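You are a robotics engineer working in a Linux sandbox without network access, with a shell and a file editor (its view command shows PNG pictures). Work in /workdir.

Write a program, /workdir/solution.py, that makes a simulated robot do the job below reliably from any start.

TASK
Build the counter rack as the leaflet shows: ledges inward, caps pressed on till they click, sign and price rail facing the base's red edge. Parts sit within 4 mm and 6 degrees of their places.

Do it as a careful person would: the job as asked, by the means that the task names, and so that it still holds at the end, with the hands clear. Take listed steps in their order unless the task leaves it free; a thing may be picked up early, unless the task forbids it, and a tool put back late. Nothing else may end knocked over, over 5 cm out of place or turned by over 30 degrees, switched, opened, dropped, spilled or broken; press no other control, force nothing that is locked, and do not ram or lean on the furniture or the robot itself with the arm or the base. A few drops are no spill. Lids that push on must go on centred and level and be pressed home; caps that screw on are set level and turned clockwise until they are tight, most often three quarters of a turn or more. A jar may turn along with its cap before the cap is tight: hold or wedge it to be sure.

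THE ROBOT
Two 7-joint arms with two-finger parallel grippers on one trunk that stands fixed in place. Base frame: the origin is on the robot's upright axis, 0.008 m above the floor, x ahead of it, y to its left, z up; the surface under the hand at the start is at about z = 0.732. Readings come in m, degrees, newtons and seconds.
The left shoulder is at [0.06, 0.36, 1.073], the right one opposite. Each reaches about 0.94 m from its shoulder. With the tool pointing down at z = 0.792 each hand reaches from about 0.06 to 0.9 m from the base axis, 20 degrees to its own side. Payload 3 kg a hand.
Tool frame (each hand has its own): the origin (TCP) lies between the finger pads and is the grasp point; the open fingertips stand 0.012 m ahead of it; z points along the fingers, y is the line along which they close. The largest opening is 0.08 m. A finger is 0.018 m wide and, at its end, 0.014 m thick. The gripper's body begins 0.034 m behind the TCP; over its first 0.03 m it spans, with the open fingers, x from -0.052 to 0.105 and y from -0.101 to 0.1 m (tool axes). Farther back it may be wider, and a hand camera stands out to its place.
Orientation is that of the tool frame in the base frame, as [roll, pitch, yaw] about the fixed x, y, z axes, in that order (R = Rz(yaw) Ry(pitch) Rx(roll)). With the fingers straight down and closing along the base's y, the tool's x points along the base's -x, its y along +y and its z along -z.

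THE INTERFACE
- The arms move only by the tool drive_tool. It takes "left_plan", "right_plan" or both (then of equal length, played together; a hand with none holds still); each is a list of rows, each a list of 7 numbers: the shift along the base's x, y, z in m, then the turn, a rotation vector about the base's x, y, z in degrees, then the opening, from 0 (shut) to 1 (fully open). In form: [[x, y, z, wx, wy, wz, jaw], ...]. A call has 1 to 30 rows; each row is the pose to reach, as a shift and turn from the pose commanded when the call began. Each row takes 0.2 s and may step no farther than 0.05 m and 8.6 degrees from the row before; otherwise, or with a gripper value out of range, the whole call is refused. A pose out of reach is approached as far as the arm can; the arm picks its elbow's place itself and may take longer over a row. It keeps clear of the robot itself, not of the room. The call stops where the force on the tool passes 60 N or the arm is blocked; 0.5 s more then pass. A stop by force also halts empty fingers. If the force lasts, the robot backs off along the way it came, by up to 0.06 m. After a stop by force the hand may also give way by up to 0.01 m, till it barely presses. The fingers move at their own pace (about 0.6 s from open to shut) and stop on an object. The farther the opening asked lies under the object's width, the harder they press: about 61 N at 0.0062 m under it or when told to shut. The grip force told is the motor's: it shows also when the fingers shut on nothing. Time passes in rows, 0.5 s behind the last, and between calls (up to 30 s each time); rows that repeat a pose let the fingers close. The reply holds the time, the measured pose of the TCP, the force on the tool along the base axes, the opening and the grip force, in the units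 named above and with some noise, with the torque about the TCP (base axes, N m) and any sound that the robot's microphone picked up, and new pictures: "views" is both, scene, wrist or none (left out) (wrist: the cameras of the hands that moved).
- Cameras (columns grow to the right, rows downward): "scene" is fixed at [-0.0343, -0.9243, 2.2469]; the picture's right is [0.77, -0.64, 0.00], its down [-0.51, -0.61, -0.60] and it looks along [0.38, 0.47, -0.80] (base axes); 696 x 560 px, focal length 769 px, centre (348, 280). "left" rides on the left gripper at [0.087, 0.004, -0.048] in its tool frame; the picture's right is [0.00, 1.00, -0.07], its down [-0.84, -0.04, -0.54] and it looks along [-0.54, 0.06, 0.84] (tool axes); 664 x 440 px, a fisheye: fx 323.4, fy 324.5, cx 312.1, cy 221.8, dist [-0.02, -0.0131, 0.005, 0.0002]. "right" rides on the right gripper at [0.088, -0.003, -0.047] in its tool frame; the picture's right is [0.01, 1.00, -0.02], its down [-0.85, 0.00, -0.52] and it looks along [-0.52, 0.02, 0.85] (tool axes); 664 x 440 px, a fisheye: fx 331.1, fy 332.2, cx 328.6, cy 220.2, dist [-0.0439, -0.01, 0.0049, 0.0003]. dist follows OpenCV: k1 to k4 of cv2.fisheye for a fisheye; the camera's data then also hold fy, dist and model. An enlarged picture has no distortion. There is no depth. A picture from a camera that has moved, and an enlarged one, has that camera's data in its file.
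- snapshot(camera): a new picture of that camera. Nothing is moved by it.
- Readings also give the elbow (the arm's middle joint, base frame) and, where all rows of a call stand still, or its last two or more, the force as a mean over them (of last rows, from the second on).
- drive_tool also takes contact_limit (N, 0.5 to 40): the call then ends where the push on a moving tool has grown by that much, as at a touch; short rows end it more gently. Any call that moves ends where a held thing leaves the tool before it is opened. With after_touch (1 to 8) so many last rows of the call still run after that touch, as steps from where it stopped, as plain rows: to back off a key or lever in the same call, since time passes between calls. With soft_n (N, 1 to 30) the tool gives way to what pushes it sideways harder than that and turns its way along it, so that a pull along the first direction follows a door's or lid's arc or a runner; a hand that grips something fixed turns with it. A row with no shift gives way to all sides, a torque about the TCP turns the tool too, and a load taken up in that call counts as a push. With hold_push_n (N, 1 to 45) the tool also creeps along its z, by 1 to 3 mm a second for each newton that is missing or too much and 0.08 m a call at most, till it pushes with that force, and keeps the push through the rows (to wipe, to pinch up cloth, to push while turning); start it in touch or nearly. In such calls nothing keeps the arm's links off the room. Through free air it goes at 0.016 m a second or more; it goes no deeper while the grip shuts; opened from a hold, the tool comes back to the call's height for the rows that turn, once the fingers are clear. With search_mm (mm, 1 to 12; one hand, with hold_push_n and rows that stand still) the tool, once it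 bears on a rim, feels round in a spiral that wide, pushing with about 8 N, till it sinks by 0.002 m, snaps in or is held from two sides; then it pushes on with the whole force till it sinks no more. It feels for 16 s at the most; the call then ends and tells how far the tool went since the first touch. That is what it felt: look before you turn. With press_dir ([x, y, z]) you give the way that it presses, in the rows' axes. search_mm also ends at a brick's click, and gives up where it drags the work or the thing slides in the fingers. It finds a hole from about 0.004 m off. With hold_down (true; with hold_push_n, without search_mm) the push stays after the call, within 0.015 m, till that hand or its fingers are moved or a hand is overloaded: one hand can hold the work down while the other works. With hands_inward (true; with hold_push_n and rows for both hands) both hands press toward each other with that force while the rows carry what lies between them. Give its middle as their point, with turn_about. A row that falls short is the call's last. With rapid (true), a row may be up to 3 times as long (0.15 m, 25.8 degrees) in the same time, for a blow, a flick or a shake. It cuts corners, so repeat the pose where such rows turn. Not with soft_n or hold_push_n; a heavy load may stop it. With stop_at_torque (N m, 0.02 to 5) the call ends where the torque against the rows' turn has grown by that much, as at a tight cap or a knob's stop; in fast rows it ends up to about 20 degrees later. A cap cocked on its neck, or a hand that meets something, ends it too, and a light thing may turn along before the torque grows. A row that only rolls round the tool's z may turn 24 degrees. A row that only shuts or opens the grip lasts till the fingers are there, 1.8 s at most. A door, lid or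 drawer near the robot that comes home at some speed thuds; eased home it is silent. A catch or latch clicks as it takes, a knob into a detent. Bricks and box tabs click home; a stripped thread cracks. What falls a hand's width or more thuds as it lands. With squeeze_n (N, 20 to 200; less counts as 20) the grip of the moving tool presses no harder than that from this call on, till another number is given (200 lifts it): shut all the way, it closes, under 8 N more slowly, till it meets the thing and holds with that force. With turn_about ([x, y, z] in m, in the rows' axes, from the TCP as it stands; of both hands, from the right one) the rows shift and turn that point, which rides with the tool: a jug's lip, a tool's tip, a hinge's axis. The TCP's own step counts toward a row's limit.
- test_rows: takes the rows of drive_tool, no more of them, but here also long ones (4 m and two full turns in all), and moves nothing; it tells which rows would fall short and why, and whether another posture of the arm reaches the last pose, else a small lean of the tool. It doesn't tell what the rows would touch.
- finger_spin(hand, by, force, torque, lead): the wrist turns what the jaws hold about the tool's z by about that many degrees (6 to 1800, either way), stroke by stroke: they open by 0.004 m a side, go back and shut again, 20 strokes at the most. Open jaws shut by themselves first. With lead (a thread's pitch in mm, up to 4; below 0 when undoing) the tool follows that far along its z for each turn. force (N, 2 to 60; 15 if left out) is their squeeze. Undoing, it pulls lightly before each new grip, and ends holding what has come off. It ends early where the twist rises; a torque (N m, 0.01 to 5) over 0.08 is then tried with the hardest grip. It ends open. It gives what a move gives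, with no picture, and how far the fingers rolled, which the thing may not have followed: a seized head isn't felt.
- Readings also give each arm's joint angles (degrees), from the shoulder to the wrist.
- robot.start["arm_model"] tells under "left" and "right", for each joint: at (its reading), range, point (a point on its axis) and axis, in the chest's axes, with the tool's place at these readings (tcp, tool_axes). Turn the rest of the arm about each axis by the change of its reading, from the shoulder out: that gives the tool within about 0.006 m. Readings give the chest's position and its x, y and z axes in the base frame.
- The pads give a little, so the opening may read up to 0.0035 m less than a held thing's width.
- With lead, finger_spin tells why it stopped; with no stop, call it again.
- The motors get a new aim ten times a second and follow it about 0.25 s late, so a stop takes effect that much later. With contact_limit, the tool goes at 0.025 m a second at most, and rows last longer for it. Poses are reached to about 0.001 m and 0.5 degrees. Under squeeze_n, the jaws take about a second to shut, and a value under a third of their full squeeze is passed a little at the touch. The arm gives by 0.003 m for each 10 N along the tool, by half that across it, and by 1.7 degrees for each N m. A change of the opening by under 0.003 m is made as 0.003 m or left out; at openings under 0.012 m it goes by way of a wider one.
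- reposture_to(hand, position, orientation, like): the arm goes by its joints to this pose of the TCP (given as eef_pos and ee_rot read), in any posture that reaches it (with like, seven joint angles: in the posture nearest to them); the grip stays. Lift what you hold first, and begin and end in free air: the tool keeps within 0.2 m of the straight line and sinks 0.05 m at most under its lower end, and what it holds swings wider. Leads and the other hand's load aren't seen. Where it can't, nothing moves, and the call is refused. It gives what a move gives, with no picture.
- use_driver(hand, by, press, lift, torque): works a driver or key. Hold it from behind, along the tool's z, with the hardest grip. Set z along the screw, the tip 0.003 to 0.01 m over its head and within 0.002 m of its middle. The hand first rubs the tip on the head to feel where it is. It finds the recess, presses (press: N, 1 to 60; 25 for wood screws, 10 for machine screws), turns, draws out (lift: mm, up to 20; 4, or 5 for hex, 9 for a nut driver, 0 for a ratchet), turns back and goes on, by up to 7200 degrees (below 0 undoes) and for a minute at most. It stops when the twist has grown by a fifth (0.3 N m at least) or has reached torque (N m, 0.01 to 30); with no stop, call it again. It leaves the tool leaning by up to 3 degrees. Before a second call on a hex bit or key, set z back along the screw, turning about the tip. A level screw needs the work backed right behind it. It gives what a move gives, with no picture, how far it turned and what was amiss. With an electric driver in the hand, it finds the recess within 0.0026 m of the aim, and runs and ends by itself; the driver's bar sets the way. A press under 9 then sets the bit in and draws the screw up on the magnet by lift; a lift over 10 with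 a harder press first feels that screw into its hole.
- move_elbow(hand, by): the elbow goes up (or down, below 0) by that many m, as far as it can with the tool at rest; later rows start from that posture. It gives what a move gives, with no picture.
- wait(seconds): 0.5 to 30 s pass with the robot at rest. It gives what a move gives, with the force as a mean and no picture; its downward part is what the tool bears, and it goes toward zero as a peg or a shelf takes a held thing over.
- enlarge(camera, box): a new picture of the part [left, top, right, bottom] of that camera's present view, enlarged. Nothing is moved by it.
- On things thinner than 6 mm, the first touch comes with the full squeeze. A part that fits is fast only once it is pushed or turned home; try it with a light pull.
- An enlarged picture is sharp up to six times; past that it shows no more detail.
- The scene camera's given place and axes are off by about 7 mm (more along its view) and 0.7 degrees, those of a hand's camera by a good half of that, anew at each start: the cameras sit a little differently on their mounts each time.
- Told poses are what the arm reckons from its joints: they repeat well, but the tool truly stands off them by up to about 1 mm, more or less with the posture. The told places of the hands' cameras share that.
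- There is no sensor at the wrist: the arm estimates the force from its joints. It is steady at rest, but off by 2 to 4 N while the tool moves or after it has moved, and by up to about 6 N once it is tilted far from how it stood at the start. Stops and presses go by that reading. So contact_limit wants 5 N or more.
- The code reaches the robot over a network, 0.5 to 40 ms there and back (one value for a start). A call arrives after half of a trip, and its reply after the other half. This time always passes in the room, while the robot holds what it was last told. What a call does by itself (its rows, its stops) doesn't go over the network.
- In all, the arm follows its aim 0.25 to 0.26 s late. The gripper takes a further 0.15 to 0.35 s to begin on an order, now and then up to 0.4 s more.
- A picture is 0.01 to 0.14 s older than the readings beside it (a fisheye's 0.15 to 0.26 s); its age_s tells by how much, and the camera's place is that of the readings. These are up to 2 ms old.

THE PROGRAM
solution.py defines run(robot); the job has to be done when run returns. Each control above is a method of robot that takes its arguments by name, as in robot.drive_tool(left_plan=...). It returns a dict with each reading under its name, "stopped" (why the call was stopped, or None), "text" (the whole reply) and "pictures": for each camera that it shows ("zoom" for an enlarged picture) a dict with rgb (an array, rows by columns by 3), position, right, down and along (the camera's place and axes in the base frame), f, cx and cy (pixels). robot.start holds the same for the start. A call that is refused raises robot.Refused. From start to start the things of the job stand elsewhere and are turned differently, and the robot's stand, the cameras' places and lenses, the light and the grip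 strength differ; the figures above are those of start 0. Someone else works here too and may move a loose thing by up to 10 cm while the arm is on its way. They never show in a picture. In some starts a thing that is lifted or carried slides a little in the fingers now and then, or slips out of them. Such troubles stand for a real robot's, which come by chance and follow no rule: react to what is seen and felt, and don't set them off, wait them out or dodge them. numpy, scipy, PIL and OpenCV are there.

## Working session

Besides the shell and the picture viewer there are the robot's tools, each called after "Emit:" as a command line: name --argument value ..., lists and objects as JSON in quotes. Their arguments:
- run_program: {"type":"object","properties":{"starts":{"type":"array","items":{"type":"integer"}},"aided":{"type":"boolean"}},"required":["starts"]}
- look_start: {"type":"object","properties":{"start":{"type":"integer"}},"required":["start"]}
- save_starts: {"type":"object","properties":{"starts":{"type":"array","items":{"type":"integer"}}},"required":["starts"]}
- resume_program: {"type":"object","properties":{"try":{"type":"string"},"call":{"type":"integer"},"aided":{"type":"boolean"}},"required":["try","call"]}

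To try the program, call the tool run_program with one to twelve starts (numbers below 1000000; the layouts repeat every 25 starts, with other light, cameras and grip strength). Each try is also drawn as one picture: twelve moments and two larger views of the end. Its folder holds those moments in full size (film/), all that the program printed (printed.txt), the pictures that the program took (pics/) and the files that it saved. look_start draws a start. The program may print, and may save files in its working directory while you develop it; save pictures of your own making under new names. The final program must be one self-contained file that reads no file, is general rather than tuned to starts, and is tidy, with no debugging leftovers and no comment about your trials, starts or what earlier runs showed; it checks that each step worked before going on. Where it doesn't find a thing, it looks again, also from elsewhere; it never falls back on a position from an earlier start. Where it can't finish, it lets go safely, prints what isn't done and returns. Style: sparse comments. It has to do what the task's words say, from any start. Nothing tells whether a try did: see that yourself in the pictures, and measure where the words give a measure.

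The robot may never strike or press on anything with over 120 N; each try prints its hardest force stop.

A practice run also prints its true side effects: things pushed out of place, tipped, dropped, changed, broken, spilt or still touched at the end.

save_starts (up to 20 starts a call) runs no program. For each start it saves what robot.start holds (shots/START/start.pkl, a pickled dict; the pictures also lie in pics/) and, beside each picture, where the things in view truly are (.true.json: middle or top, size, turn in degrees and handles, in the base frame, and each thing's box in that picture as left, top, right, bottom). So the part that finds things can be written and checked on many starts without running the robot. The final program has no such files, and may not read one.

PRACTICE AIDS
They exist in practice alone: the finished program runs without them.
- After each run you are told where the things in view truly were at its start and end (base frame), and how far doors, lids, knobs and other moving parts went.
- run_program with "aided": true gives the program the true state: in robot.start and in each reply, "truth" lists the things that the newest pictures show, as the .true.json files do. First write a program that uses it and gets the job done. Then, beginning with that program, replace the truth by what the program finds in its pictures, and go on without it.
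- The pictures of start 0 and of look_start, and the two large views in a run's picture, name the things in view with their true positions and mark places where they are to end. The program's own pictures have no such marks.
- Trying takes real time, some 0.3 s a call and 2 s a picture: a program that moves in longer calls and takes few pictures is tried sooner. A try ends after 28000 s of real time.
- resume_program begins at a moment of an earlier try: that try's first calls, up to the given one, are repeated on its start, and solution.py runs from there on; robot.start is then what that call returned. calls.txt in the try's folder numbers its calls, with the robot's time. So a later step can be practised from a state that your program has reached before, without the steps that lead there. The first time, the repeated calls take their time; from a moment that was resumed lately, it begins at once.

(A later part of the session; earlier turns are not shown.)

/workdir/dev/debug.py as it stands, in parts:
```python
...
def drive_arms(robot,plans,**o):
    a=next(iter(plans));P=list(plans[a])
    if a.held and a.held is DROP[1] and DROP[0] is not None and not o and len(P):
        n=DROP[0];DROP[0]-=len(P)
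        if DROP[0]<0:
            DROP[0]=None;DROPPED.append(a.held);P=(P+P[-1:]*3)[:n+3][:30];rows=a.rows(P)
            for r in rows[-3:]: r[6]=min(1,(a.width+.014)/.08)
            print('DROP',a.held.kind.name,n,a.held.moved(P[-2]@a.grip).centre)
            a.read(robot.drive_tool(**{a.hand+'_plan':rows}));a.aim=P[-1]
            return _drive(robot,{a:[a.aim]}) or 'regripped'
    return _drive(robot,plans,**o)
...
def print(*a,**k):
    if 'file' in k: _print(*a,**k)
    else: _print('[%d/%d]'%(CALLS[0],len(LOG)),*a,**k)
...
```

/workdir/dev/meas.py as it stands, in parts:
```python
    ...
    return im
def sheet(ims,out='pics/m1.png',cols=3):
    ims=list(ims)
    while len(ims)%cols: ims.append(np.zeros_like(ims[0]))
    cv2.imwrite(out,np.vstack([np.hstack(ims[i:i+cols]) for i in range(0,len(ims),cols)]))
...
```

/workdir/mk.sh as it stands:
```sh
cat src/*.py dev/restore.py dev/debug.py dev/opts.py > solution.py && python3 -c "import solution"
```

View /workdir/runs/060_start357/film.png

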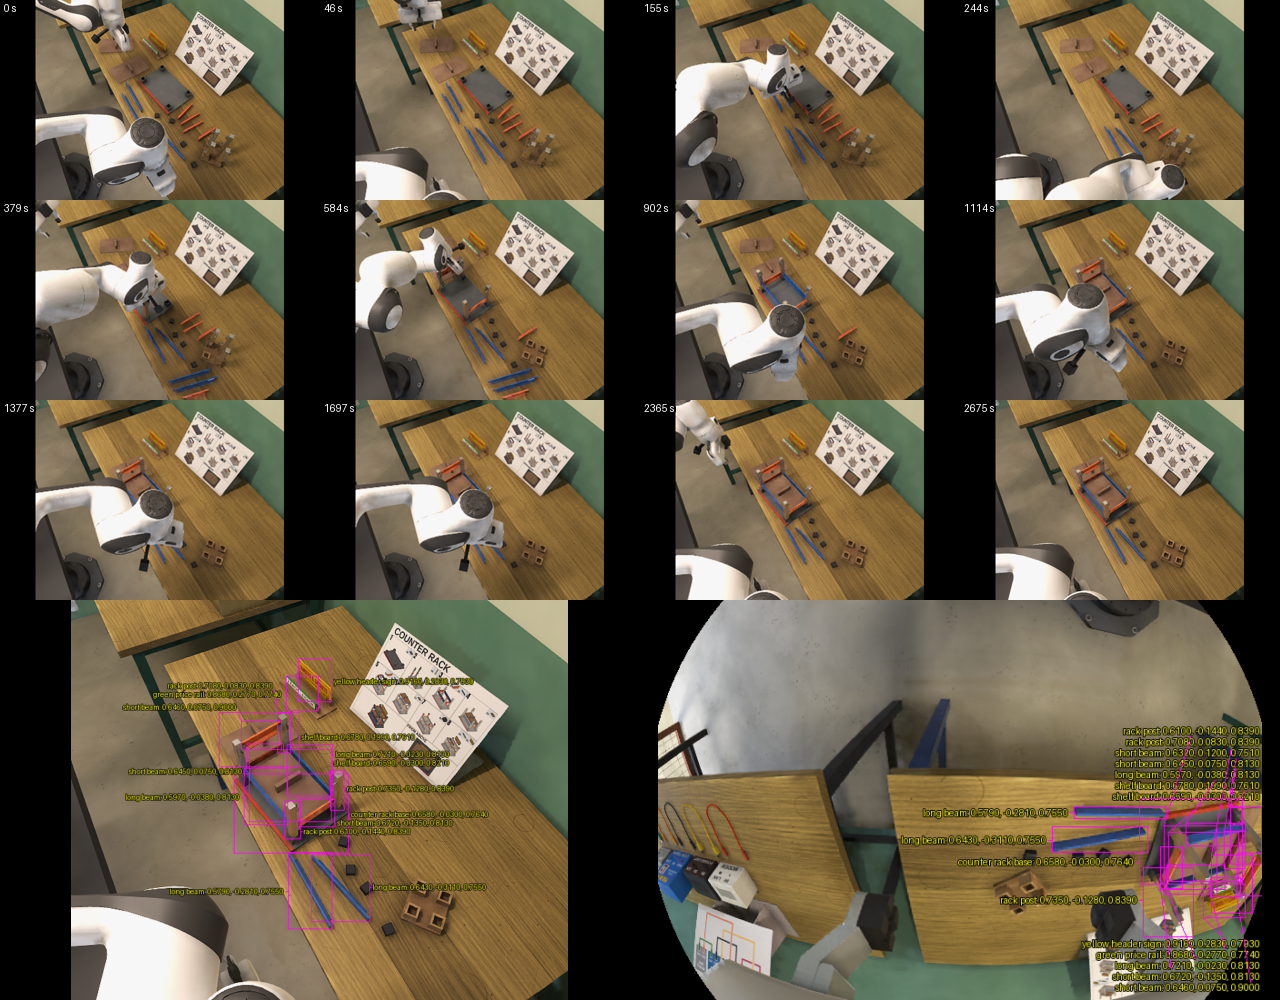

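```bash
cd /workdir && awk '$2>540 && $2<680' runs/060_start357/calls.txt | tr '\n' ';' | sed 's/drive_tool/d/g; s/ s / /g' | cut -c1-1800; echo; ls runs/060_start357/pics | grep png | sed 's/_zoom.png//' | sort -n | awk '$1>330 && $1<470' | tr '\n' ' '; cat dev/lib.py | head -80
```

```text
358 541.0 d;359 542.5 d;360 547.4 d;361 548.4 wait;362 548.4 enlarge;363 548.5 enlarge;364 552.2 d;365 553.9 d;366 554.9 wait;367 554.9 enlarge;368 556.4 d;369 557.9 d;370 559.0 d;371 561.0 d;372 563.4 d;373 567.5 d;374 571.6 d;375 572.8 move_elbow;376 573.8 wait;377 573.8 enlarge;378 573.9 enlarge;379 574.8 d;380 575.6 d;381 576.3 d;382 577.0 d;383 583.5 d;384 584.5 d;385 585.5 wait;386 585.5 enlarge;387 585.5 enlarge;388 586.5 d;389 588.8 d;390 589.8 wait;391 589.8 enlarge;392 589.9 enlarge;393 590.8 d;394 591.5 d;395 592.2 d;396 593.0 d;397 594.7 d;398 595.6 d;399 597.1 d;400 602.1 d;401 603.1 wait;402 603.1 enlarge;403 603.1 enlarge;404 605.2 d;405 607.3 d;406 609.5 d;407 611.3 d;408 612.3 wait;409 612.3 enlarge;410 615.7 d;411 616.7 wait;412 616.8 enlarge;413 619.8 d;414 620.8 wait;415 620.8 enlarge;416 624.1 d;417 625.1 wait;418 625.1 enlarge;419 627.8 d;420 630.0 d;421 631.0 move_elbow;422 633.1 d;423 634.3 move_elbow;424 636.9 d;425 639.4 d;426 640.5 wait;427 640.5 enlarge;428 644.7 d;429 645.7 wait;430 645.7 enlarge;431 648.8 d;432 649.8 wait;433 649.8 enlarge;434 653.0 d;435 656.1 d;436 657.1 wait;437 657.2 enlarge;438 662.2 d;439 663.2 wait;440 663.2 enlarge;441 666.7 d;442 668.3 d;443 669.3 wait;444 669.3 enlarge;445 672.6 d;446 673.6 wait;447 673.6 enlarge;

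333 334 341 342 348 357 358 362 363 370 371 375 384 385 390 391 395 396 404 405 410 420 421 430 431 435 436 446 447 453 457 460 463 import sys,pickle,time,glob
for f in sorted(glob.glob('src/*.py'))+['dev/restore.py']: exec(compile(open(f).read(),f,'exec'))
np.set_printoptions(precision=2,suppress=True,linewidth=170,legacy='1.25')
_m=open('dev/meas.py').read()
exec(_m[_m.index('def overlay'):_m.index('def measure')]+_m[_m.index('def data'):])
class Fake:
    Refused=RuntimeError
    def __init__(s,n=0): s.start=pickle.load(open(f'shots/{n}/start.pkl','rb'))
def job_at(run,i,palette=False):
    L=Log(run);j=restore(Job(Fake()),L,i,palette)
    for a,(p,w) in zip(j.arms,L.L[i]['arms']): a.offsets=np.zeros(7);a.told=a.aim=p;a.width=w
    return j,L
```

```bash
cd /workdir && python3 - <<'E'
import cv2,numpy as np,glob,re
d='runs/060_start357/'
ns=sorted(int(re.findall(r'(\d+)_zoom.png',f)[0]) for f in glob.glob(d+'pics/*_zoom.png'))
calls=[int(l.split()[0]) for l in open(d+'calls.txt') if 'enlarge' in l]
m=dict(zip(calls,ns))
ims=[]
for c in (367,377,378,386,387,391,392,402,403,409,412,415):
    im=cv2.imread(d+'pics/%03d_zoom.png'%m[c]);s=min(480/im.shape[1],380/im.shape[0]);im=cv2.resize(im,None,fx=s,fy=s,interpolation=cv2.INTER_AREA)
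    t=np.zeros((380,480,3),np.uint8);t[:im.shape[0],:im.shape[1]]=im;cv2.putText(t,f'{c}/{m[c]}',(5,20),0,.7,(0,255,255),2);ims.append(t)
cv2.imwrite('pics/m1.png',np.vstack([np.hstack(ims[i:i+4]) for i in (0,4,8)]))
E
```

```text
(no output)
```

View /workdir/pics/m1.png

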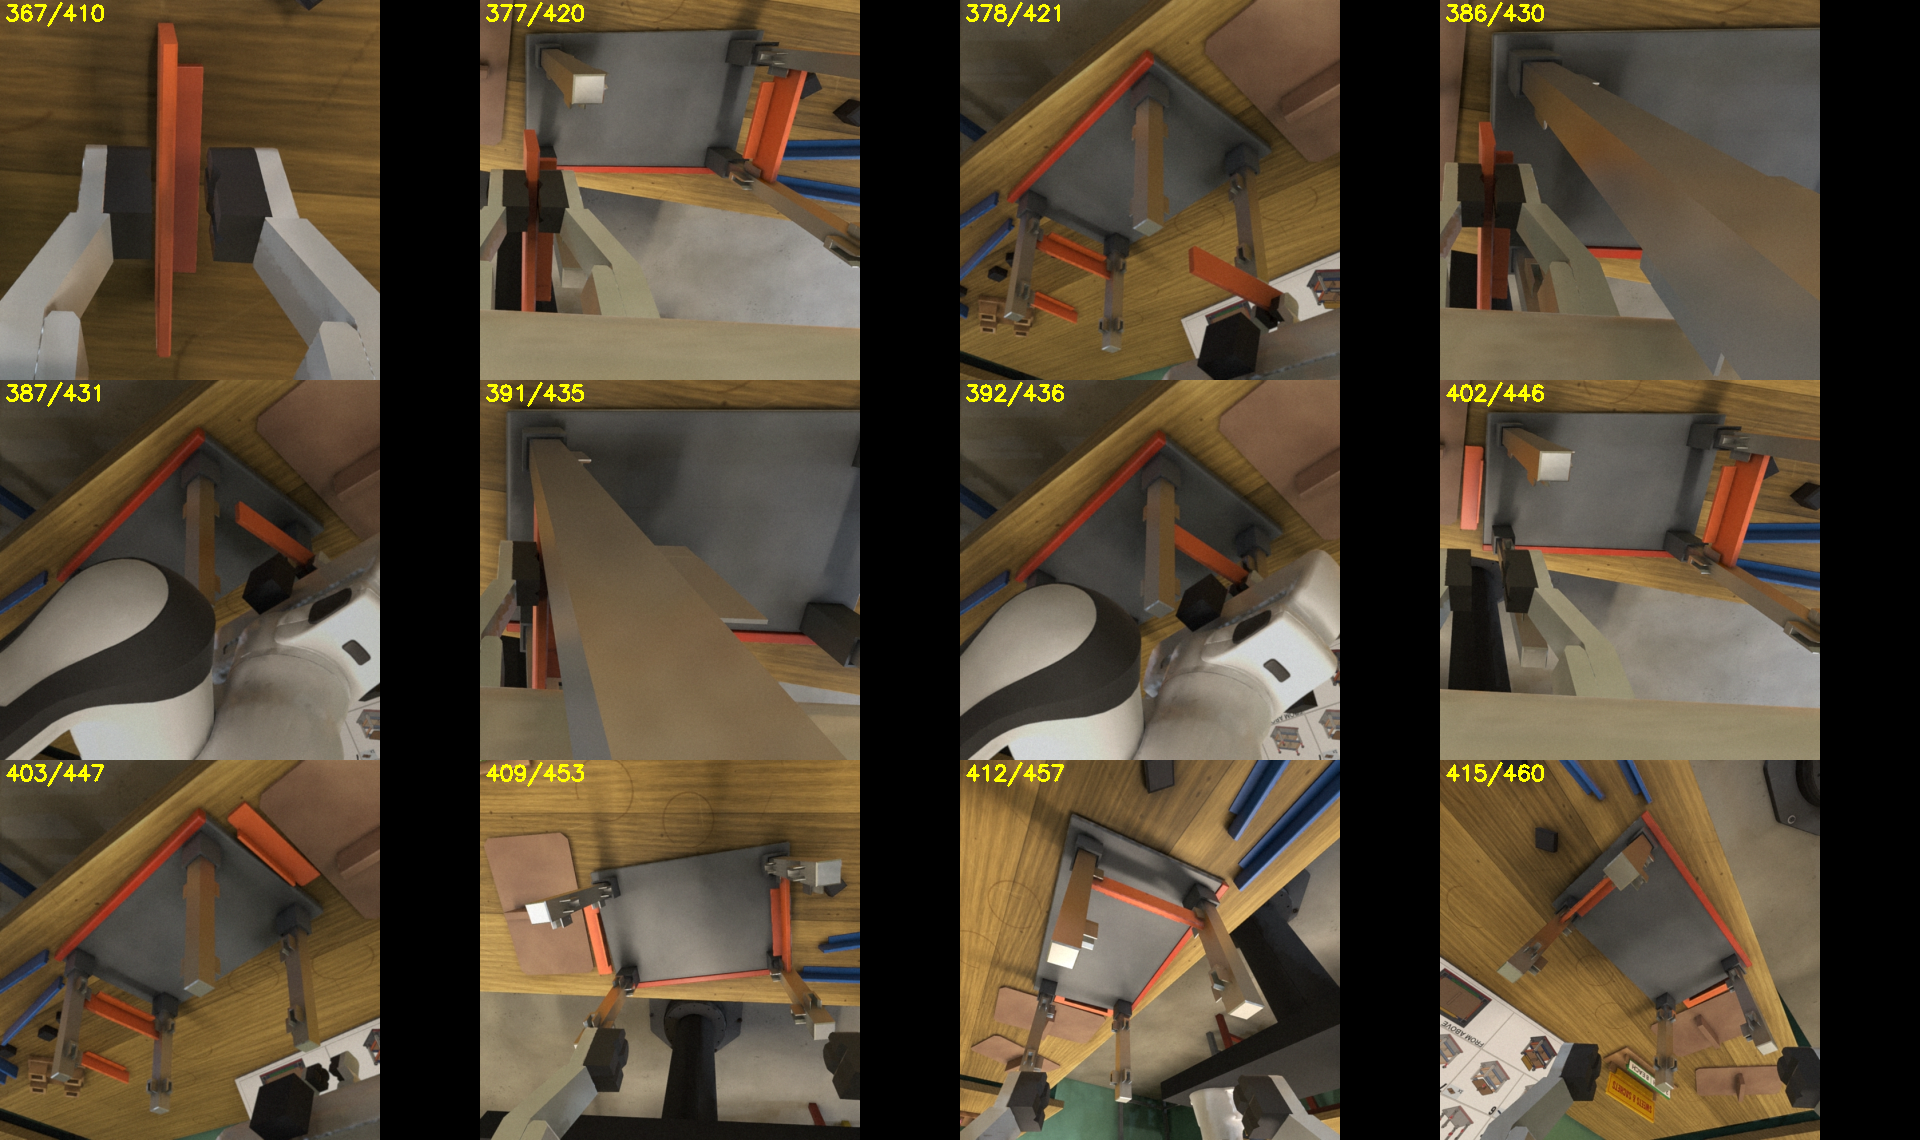

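```bash
cd /workdir && cp solution.py data/final_060.py && cat > solution.py <<'E'
import cv2, numpy as np
def run(robot):
    print(robot.start['text'][:900])
    robot.wait(seconds=0.5)
    for k,(cam,b) in enumerate((('left',[170,80,470,380]),('right',[170,80,470,380]),('scene',[230,170,380,320]))):
        r=robot.enlarge(camera=cam,box=b)
        cv2.imwrite(f'z{k}.png',r['pictures']['zoom']['rgb'][...,::-1])
E
```

```text
(no output)
```

Emit:
resume_program --try "060_start357" --call 398

```text
start 357: the program ran to its end; ended at 597 s after 4 calls; force stops 0; side effects: rack short beam is still touched; picture: runs/061_start357/film.png
truly, at the start (base frame, m): shelf board middle [0.694, 0.421, 0.761], turned -24.0 degrees; yellow header sign middle [0.916, 0.283, 0.793], turned -83.0 degrees; green price rail middle [0.868, 0.277, 0.774], turned -83.0 degrees; shelf board middle [0.678, 0.199, 0.761], turned 3.0 degrees; counter rack base middle [0.785, -0.031, 0.764], turned -82.0 degrees; long beam middle [0.614, 0.006, 0.755], turned -92.0 degrees; long beam middle [0.568, -0.047, 0.755], turned -91.0 degrees; short beam middle [0.796, -0.203, 0.755], turned 17.0 degrees; short beam middle [0.794, -0.253, 0.755], turned 2.0 degrees; short beam middle [0.782, -0.295, 0.755], turned -1.0 degrees; long beam middle [0.643, -0.311, 0.755], turned -80.0 degrees; long beam middle [0.579, -0.281, 0.755], turned -92.0 degrees; short beam middle [0.821, -0.359, 0.755], turned 2.0 degrees; rack post middle [0.79, -0.413, 0.839], turned 125.0 degrees; rack post middle [0.747, -0.443, 0.839], turned 35.0 degrees; rack post middle [0.832, -0.455, 0.839], turned 30.0 degrees
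truly, at the end (base frame, m): shelf board middle [0.694, 0.421, 0.761], turned -24.0 degrees; yellow header sign middle [0.916, 0.283, 0.793], turned -83.0 degrees; green price rail middle [0.868, 0.277, 0.774], turned -83.0 degrees; shelf board middle [0.678, 0.199, 0.761], turned 3.0 degrees; counter rack base middle [0.658, -0.03, 0.764], turned -83.0 degrees; long beam middle [0.637, -0.526, 0.755], turned 165.0 degrees; long beam middle [0.637, -0.487, 0.755], turned 165.0 degrees; short beam middle [0.613, -0.559, 0.755], turned 165.0 degrees; short beam middle [0.646, 0.08, 0.827], turned -172.0 degrees; short beam middle [0.672, -0.135, 0.813], turned 7.0 degrees; long beam middle [0.643, -0.311, 0.755], turned -80.0 degrees; long beam middle [0.579, -0.281, 0.755], turned -92.0 degrees; short beam middle [0.821, -0.359, 0.755], turned 2.0 degrees; rack post middle [0.708, 0.083, 0.839], turned -173.0 degrees; rack post middle [0.61, -0.143, 0.839], turned 7.0 degrees; rack post middle [0.735, -0.128, 0.839], turned 97.0 degrees
time_s: 595.6
left_eef_pos: [0.3983, 0.211, 1.1549]
left_ee_rot: [-179.7, 25.0, 135.0]
left_contact_force: [0.7, -1.2, -1.2]
left_moment: [0.21, -0.01, 0.17]
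left_gripper_width: 0.08
left_finger_force: 0.1
left_joint angles: [12.4, -48.8, 6.3, 155.1, 20.6, 52.7, -37.1]
left_elbow: [-0.1208, 0.3909, 1.343]
right_eef_pos: [0.6814, 0.0896, 0.8409]
right_ee_rot: [179.8, -20.2, 8.1]
right_contact_force: [1.1, -1.4, 6.5]
right_moment: [0.03, 0.06, 0.23]
right_gripper_width: 0.0041
right_finger_force: 31.1
right_joint angles: [34.8, 48.3, 2.1, 85.8, -22.6, 29.9, -134.0]
right_elbow: [0.297, -0.192, 1.222]
right joints allow a turn about the tool's z of: [290.0, -90.0]
chest position: [-0.0001, 0.0001, 1.0731]
chest axes: [[1.0, 0.0, 0.0001], [0.0, 1.0, 0.0], [-0.0001, 0.0, 1.0]]
```

```bash
cd /workdir && cp data/final_060.py solution.py; python3 - <<'E'
import cv2,numpy as np
ims=[cv2.imread(f'runs/061_start357/z{k}.png') for k in range(3)]
ims+= [cv2.imread(f'runs/060_start357/pics/{k}_zoom.png') for k in (430,435,436)]
ims=[cv2.resize(i,(int(i.shape[1]*600/i.shape[0]),600)) for i in ims]
def row(r):
    r=np.hstack(r);t=np.zeros((600,1900,3),np.uint8);t[:,:r.shape[1]]=r[:,:1900];return t
cv2.imwrite('pics/m1.png',np.vstack([row(ims[:3]),row(ims[3:])]))
E
```

```text
(no output)
```

View /workdir/pics/m1.png

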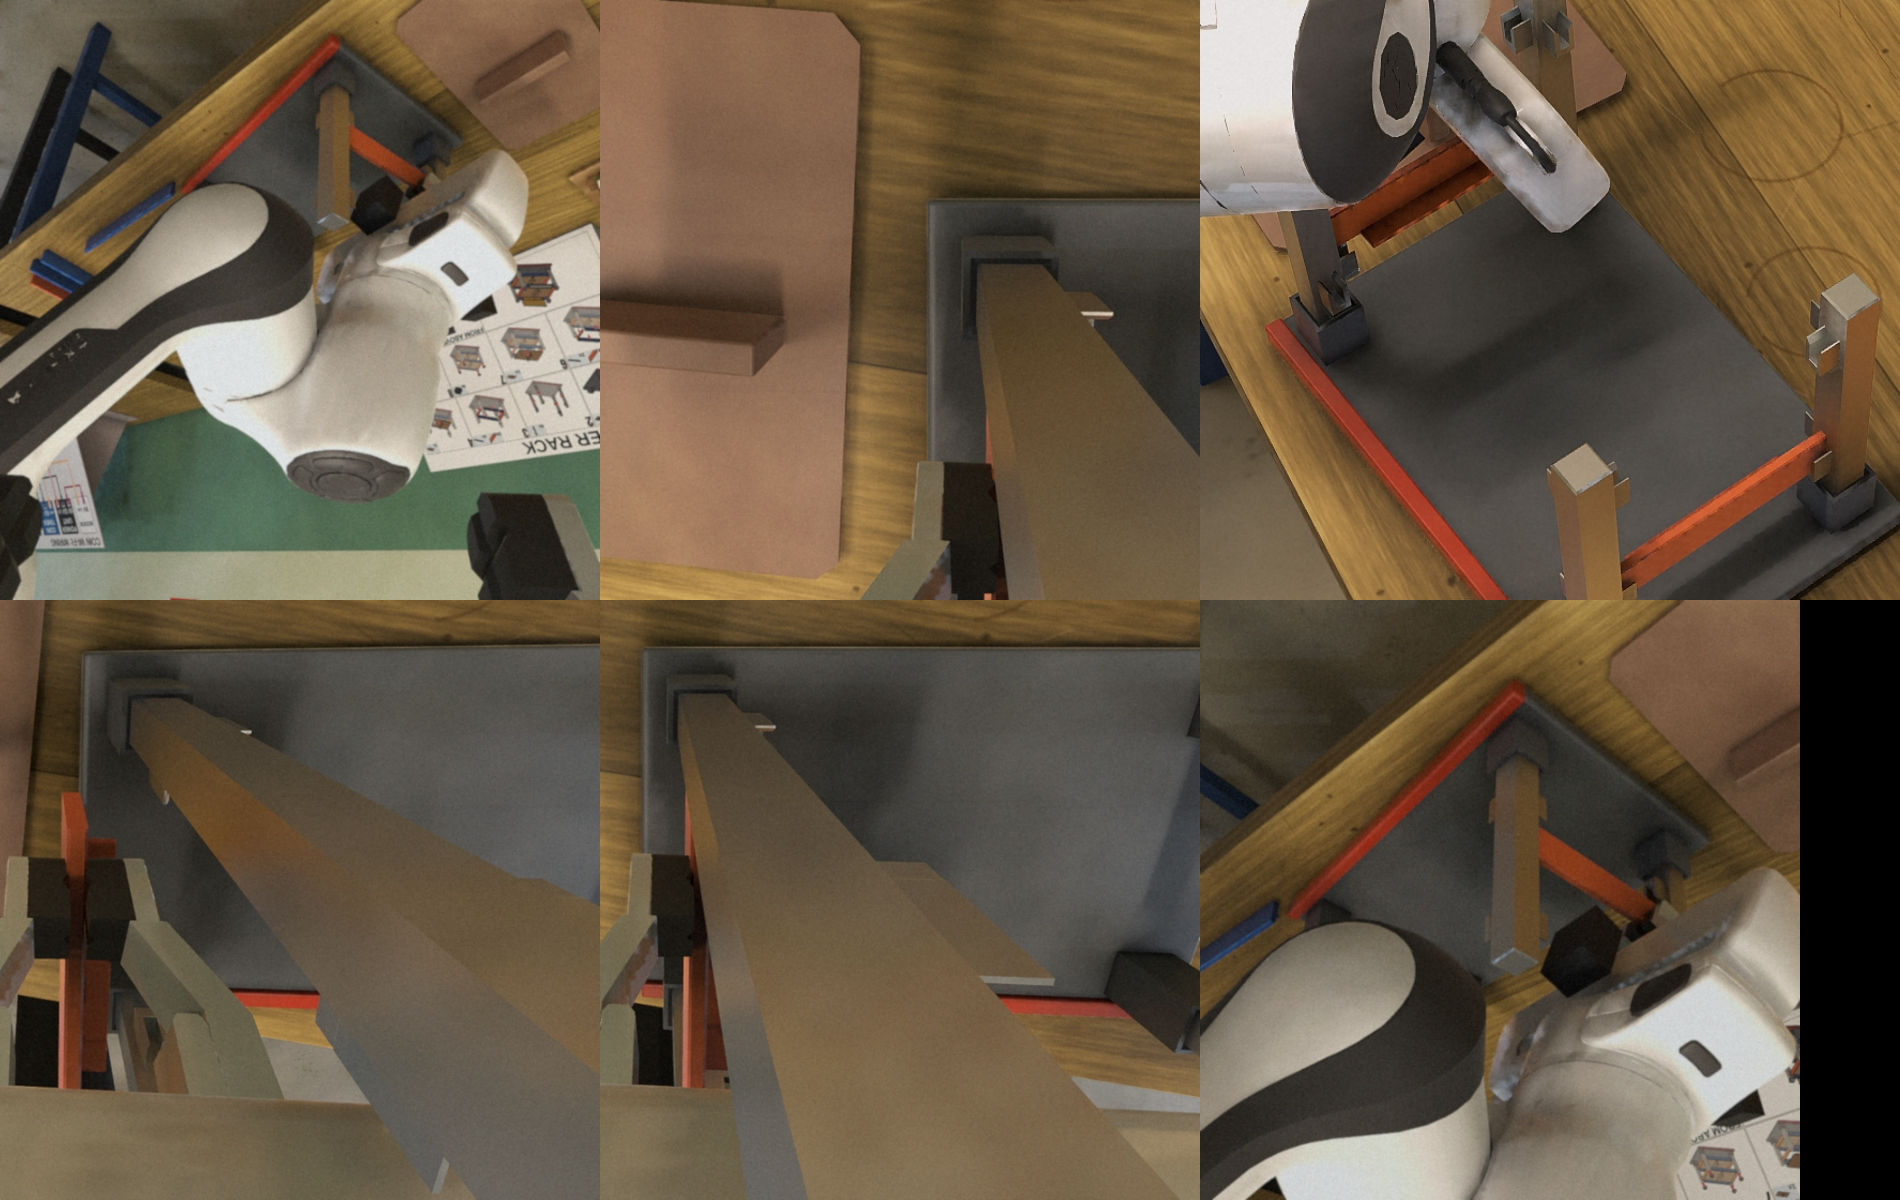

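```bash
cd /workdir && cat dev/debug.py; cat dev/restore.py; sed -n '/def check_seat/,$p' src/g_cell.py; sed -n '/def confirm/,/def check_seat/p' src/g_cell.py | tail -n +12
```

```text
# ---- debug harness
import pickle,time,traceback
np.set_printoptions(precision=2,suppress=True,linewidth=170)
_run=run;LOG=[];VIEWS=[];JOB=[];CALLS=[0]
_init=Job.__init__
RESUME=None
def _i(self,robot):
    if RESUME: robot.start=dict(robot.start,pictures={h:robot._r.snapshot(camera=h)['pictures'][h] for h in HANDS})
    _init(self,robot);JOB.append(self)
    if RESUME:
        restore(self,Log(RESUME[0]),RESUME[1])
        for a,g in zip(self.arms,re.findall(r'gains \[(.*)\]',open('/workdir/runs/%s/printed.txt'%RESUME[0].replace('_','_start')).read())): a.gains=np.array(g.split(),float)
Job.__init__=_i
_look=Arm.look
def _l(self,*a,**k):
    v=_look(self,*a,**k);j=JOB[0]
    if traceback.extract_stack()[-2].name=='survey': return v
    if len(LOG)==20:
        for e,w in zip(LOG,VIEWS): e['view'].update(pose=w.pose,eye=w.eye);w.cache={}
    d=dict(v.__dict__,cache={},blockers=[],rgb=cv2.imencode('.jpg',v.rgb,[cv2.IMWRITE_JPEG_QUALITY,97,cv2.IMWRITE_JPEG_SAMPLING_FACTOR,cv2.IMWRITE_JPEG_SAMPLING_FACTOR_444])[1])
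    VIEWS.append(v) if len(VIEWS)<20 else 0
    LOG.append(dict(view=d,arms=[(a.pose,a.width) for a in j.arms],call=CALLS[0],by=[f.name for f in traceback.extract_stack()[-6:-1]],held=j.things.index(self.held) if self.held else None,grip=self.grip,
        lost=[(t.kind.name,t.pose,t.taken_from) for t in j.lost],bench=(j.bench.level,j.bench.sides),
        things=[(t.kind.name,t.pose,t.scale,len(t.kind.skin)) for t in j.things]))
    return v
Arm.look=_l
class Spy:
    def __init__(self,robot): self._r=robot;self.start=robot.start;self.Refused=robot.Refused;self.f=open('trace.txt','w');self.truth=[];self.h='left'
    def __getattr__(self,name):
        def call(**k):
            r=getattr(self._r,name)(**k);CALLS[0]+=1
            h=self.h=k['hand'] if 'hand' in k else 'left' if 'left_plan' in k else 'right' if 'right_plan' in k else self.h
            extra=[l for l in r['text'].split('\n') if not l.startswith(('left_','right_','left joints','right joints','time_s','chest'))]
            if name!='enlarge': print(CALLS[0],name,r.get('time_s'),traceback.extract_stack()[-3].name,h,r.get(h+'_eef_pos'),r.get(h+'_contact_force'),r.get(h+'_gripper_width'),' '.join(extra)[:300],file=self.f)
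            if 'heard' in r['text']: print('  HEARD',re.findall('heard.*',r['text']))
            if 'leant' in r['text']: print('  LEANT',re.findall('.*leant.*',r['text']))
            if r.get('truth'): self.truth.append((CALLS[0],r['truth']))
            return r
        return call
DROPS={}
DROP=[None,None];DICE=[];DROPPED=[]
_take=Fitter.take
def _t(self,arm,thing,grasp):
    if not DICE: DICE.append(np.random.default_rng(int(self.robot.start['pictures']['left']['rgb'].sum())%100000))
    d=DICE[0];DROP[:]=None,thing
    if thing not in DROPPED and d.random()<DROPS.get(thing.kind.name,0): DROP[0]=int(d.integers(6,44))
    _take(self,arm,thing,grasp)
Fitter.take=_t
_drive=drive_arms
def drive_arms(robot,plans,**o):
    a=next(iter(plans));P=list(plans[a])
    if a.held and a.held is DROP[1] and DROP[0] is not None and not o and len(P):
        n=DROP[0];DROP[0]-=len(P)
        if DROP[0]<0:
            DROP[0]=None;DROPPED.append(a.held);P=(P+P[-1:]*3)[:n+3][:30];rows=a.rows(P)
            for r in rows[-3:]: r[6]=min(1,(a.width+.014)/.08)
            print('DROP',a.held.kind.name,n,a.held.moved(P[-2]@a.grip).centre)
            a.read(robot.drive_tool(**{a.hand+'_plan':rows}));a.aim=P[-1]
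            return _drive(robot,{a:[a.aim]}) or 'regripped'
    return _drive(robot,plans,**o)
_print=print
def print(*a,**k):
    if 'file' in k: _print(*a,**k)
    else: _print('[%d/%d]'%(CALLS[0],len(LOG)),*a,**k)
def run(robot):
    spy=Spy(robot);t0=time.time();c0=time.process_time()
    try: _run(spy)
    except Exception: print(traceback.format_exc()[-1500:])
    for k in range(0,len(LOG),120): pickle.dump(dict(log=LOG[k:k+120],truth=spy.truth*(k==0)),open('log%s.pkl'%(k//120 or ''),'wb'))
    spy.f.close()
    _print(' '*3000,'\nreal %.0f cpu %.0f mem %d'%(time.time()-t0,time.process_time()-c0,__import__('resource').getrusage(0).ru_maxrss/1024))

import pickle
ALLK=[BASE,POST,LONG,SHORT,BOARD,CAP,RAIL,SIGN,LEAFLET,POST_STAND,POST_CUP,SIGN_STAND]
def kind_of(n,k): return min([K for K in ALLK if K.name==n],key=lambda K:abs(len(K.skin)-k))
class Log:
    def __init__(s,run):
        if 'start' not in run: run=run.replace('_','_start')
        D=pickle.load(open(f'/workdir/runs/{run}/log.pkl','rb'));s.L=D['log'];s.truth=dict(D['truth']);s.start=D.get('start')
        for f in sorted(__import__('glob').glob(f'/workdir/runs/{run}/log?.pkl')): s.L+=pickle.load(open(f,'rb'))['log']
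    def view(s,i):
        v=View.__new__(View);v.__dict__=dict(s.L[i]['view'],cache={});v.rgb=cv2.imdecode(v.rgb,1);return v
    def things(s,i): return [Thing(kind_of(n,k),T if np.isscalar(c) else T@turn(EY,10),np.max(c)) for n,T,c,k in s.L[i]['things']]
def seat_all(T,skip=None):
    R=Rack(next(t for t in T if t.kind is BASE))
    for seat in R.seats:
        try: P=seat.place()
        except AttributeError: break
        c=Thing(seat.kind,P,R.base.scale).centre
        seat.thing=next((t for t in T if t.kind is seat.kind and t is not skip and np.linalg.norm(t.centre-c)<.006),None)
        seat.clicked=bool(seat.thing) and seat.kind is CAP
    return R
def restore(j,L,i,palette=True):
    from scipy.optimize import least_squares
    e=L.L[i];T=L.things(i);j.bench=Bench(*e['bench']);j.scale=T[0].scale
    for a in j.arms:
        a.crank,a.neck,a.sense=.088,.207,-a.side
        V=[x['view'] for x in L.L[22:] if x['view']['hand']==a.hand][:60]
        def res(x):
            D=[inv(v['pose'])@twist(x[6:]@v['screws'])@v['told']@twist(x[:6]) for v in V]
            return np.concatenate([np.append(d[:3,3],rotvec(d[:3,:3])) for d in D]+[x*1e-3])
        x=least_squares(res,np.zeros(13)).x;a.mount,a.offsets=twist(x[:6]),x[6:]
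        if e['held'] is not None and e['view']['hand']==a.hand: a.held,a.grip,a.jaw=T[e['held']],e['grip'],0.0
    j.rack=seat_all(T,None if e['held'] is None else T[e['held']]);j.stock=T
    for n,P,Q in e['lost']:
        t=Thing(kind_of(n,0),P,j.scale);t.lost,t.taken_from=True,Q;T.append(t)
    for t in T:
        if t.kind in (SIGN,RAIL,POST): t.home=min([u.pose for u in L.things(23) if u.kind is t.kind],key=lambda P:apart(P,t.pose)[0])
    j.sited=len(j.rack.things)>1 or apart(j.rack.base.pose,L.things(21)[0].pose)[0]>.03
    if j.sited:
        j.planned=finished_rack(j.rack.base.moved(j.rack.base.pose)).things[:-2];j.reserved=[j.planned[0].world(box(0.11,0.17,0.0))]
    j.palette=Palette([L.view(k) for k in range(20)],L.things(22),j.bench) if palette else True
    return j
    def check_seat(self, views, seat):
        """Whether the views show the seat's part sitting in it."""
        thing, others = seat.thing, self.besides(seat.thing)
        worth, seen = best_fit(views, rocked(thing, 4) + misturned(thing), (2, 2, 2, 1.5, 1.5, 1.5), others)
        D=inv(seat.nearest(seen))@seen.pose;print('   seated',seat.name,round(worth,2),D[:3,3]*1e3,np.degrees(rotvec(D[:3,:3])),faces_right(views, seen, others),"tilt %.1f"%tilt_of(seen.pose))  #D
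        seat.tilt = tilt_of(seen.pose)
        return worth >= CLEAR and seat.holds(seen) and faces_right(views, seen, others)

    def check_rack(self, count):
        """Looks the rack over, refits it and gives up the parts that don't sit in their seats."""
        views = self.inspect(self.rack.corners, count, 0.3)
        before=self.rack.base.pose  #D
        worth = self.rack.track(views, self.things, 8 * MM)
        print('   rack',round(worth,2),(self.rack.base.pose-before)[:2,3]*1e3,round(apart(self.rack.base.pose,before)[1],2))  #D
        if worth < CLEAR:
            self.rack.base.lost = True
            raise Trouble("the rack is not where it was")
        self.rack.take_up_play(views, self.things)
        for seat in self.rack.seats[::-1]:
            if seat.thing and seat.kind is not CAP and self.shows(views, seat.thing) and not self.check_seat(views, seat):
                if self.rack.bears_nothing(seat):
                    seat.thing.lost, seat.thing = True, None
                    raise Trouble(f"the {seat.name} does not sit right")
            taken = any(overlap(new, twin) for twin in others if twin.kind is new.kind)
            if new_worth > max(worth + 0.1, 0.78) and not taken:
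                worth, best = new_worth, new
        print('   confirm',thing.kind.name,round(worth,2),(best.pose-thing.pose)[:2,3]*1e3,round(apart(thing.pose,best.pose)[1],2))  #D
        if worth < clearness(thing):
            return False
        self.relocate(thing, best.pose)
        return True

    def shows(self, views, thing):
        """Whether the views would show enough of the thing to judge it."""
        points = thing.world(thing.kind.skin[::len(thing.kind.skin) // 40])
        shares = [in_sight(view, points, self.besides(thing), -0.5 * MM).mean() for view in views]
        return sum(share for share in shares if share > 0.4) > 1.2

    def search(self, thing):
        """Looks for a lost thing where it was last, then all over the bench, and checks on the things round it."""
        spot = np.append(thing.centre[:2], self.bench.level + 0.07)
        views = self.inspect(spot + box(0.17, 0.17, 0.07), 4, 0.34)
        if not self.recognise(views, thing, Chart(spot - 0.3, spot + 0.3, 3 * MM)):
            views += self.sweep()
            if not self.recognise(views, thing, Chart(*IN_REACH, 4 * MM)):
                if all(other.taken_from is other.home for other in self.stock):
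                    self.palette = None
                thing.vain_searches += 1
                raise Trouble(f"a {thing.kind.name} is nowhere to be seen")
        for other in self.loose:
            if other is not thing and self.shows(views, other):
                other.lost = not self.confirm(best_views(views, other, self.things), other)

    def recognise(self, views, thing, chart):
        """Finds the thing in the views and makes sure of it from close by, which adds to the views."""
        known = self.besides(*self.riders(thing))
        seats = [seat for seat in self.rack.open_seats() if seat.kind is thing.kind]
        hints = [thing.pose, thing.taken_from, *(seat.place() for seat in seats)]
        worth, seen = hunt(Haze(self.palette, chart, views, thing.kind, known), views, thing, known, hints)
        if worth < 0.35:
            return False
        parts = [rider.moved(seen.pose @ inv(thing.pose) @ rider.pose) for rider in self.riders(thing)]
        points = np.concatenate([seen.corners + offset for offset in box(0.012, 0.012, 0.0)])
        close = self.inspect(points, 3, 0.19 + seen.radius / 2, parts)
        chart = Chart(points.min(0) - 0.06, points.max(0) + 0.06, 2 * MM)
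        haze = Haze(self.palette, chart, close + best_views(views, seen, known, 3), thing.kind, known)
        views += close
        worth, seen = hunt(haze, views, thing, known, [seen.pose, *hints])
        stayed = np.abs(seen.corners - thing.corners).max() < 3 * MM
        thing.credit = min(thing.credit + 0.06, 0.18) if stayed else 0.0
        if len(close) < 2 or worth < (CLEAR + clearness(thing)) / 2:
            return False
        if thing is self.rack.base:
            seen.pose = upright(*seen.pose[:2, 3], self.bench.level, yaw_of(seen.pose))
        self.relocate(thing, seen.pose)
        thing.lost, thing.vain_searches = False, 0
        for seat in seats:
            if seat.kind is not CAP and seat.holds(thing):
                seat.thing, thing.pose = thing, seat.nearest(thing)
        return True

    def check_seat(self, views, seat):
```

```bash
cd /workdir && cat > dev/opts.py <<'E'
_p2=print;_n=[0]
def print(*a,**k):
    _p2(*a,**k)
    if a and 'no hand can take' in str(a[0]):
        _n[0]+=1
        if _n[0]==3: raise RuntimeError('stop')
E
sh mk.sh
```

```text
(no output)
```

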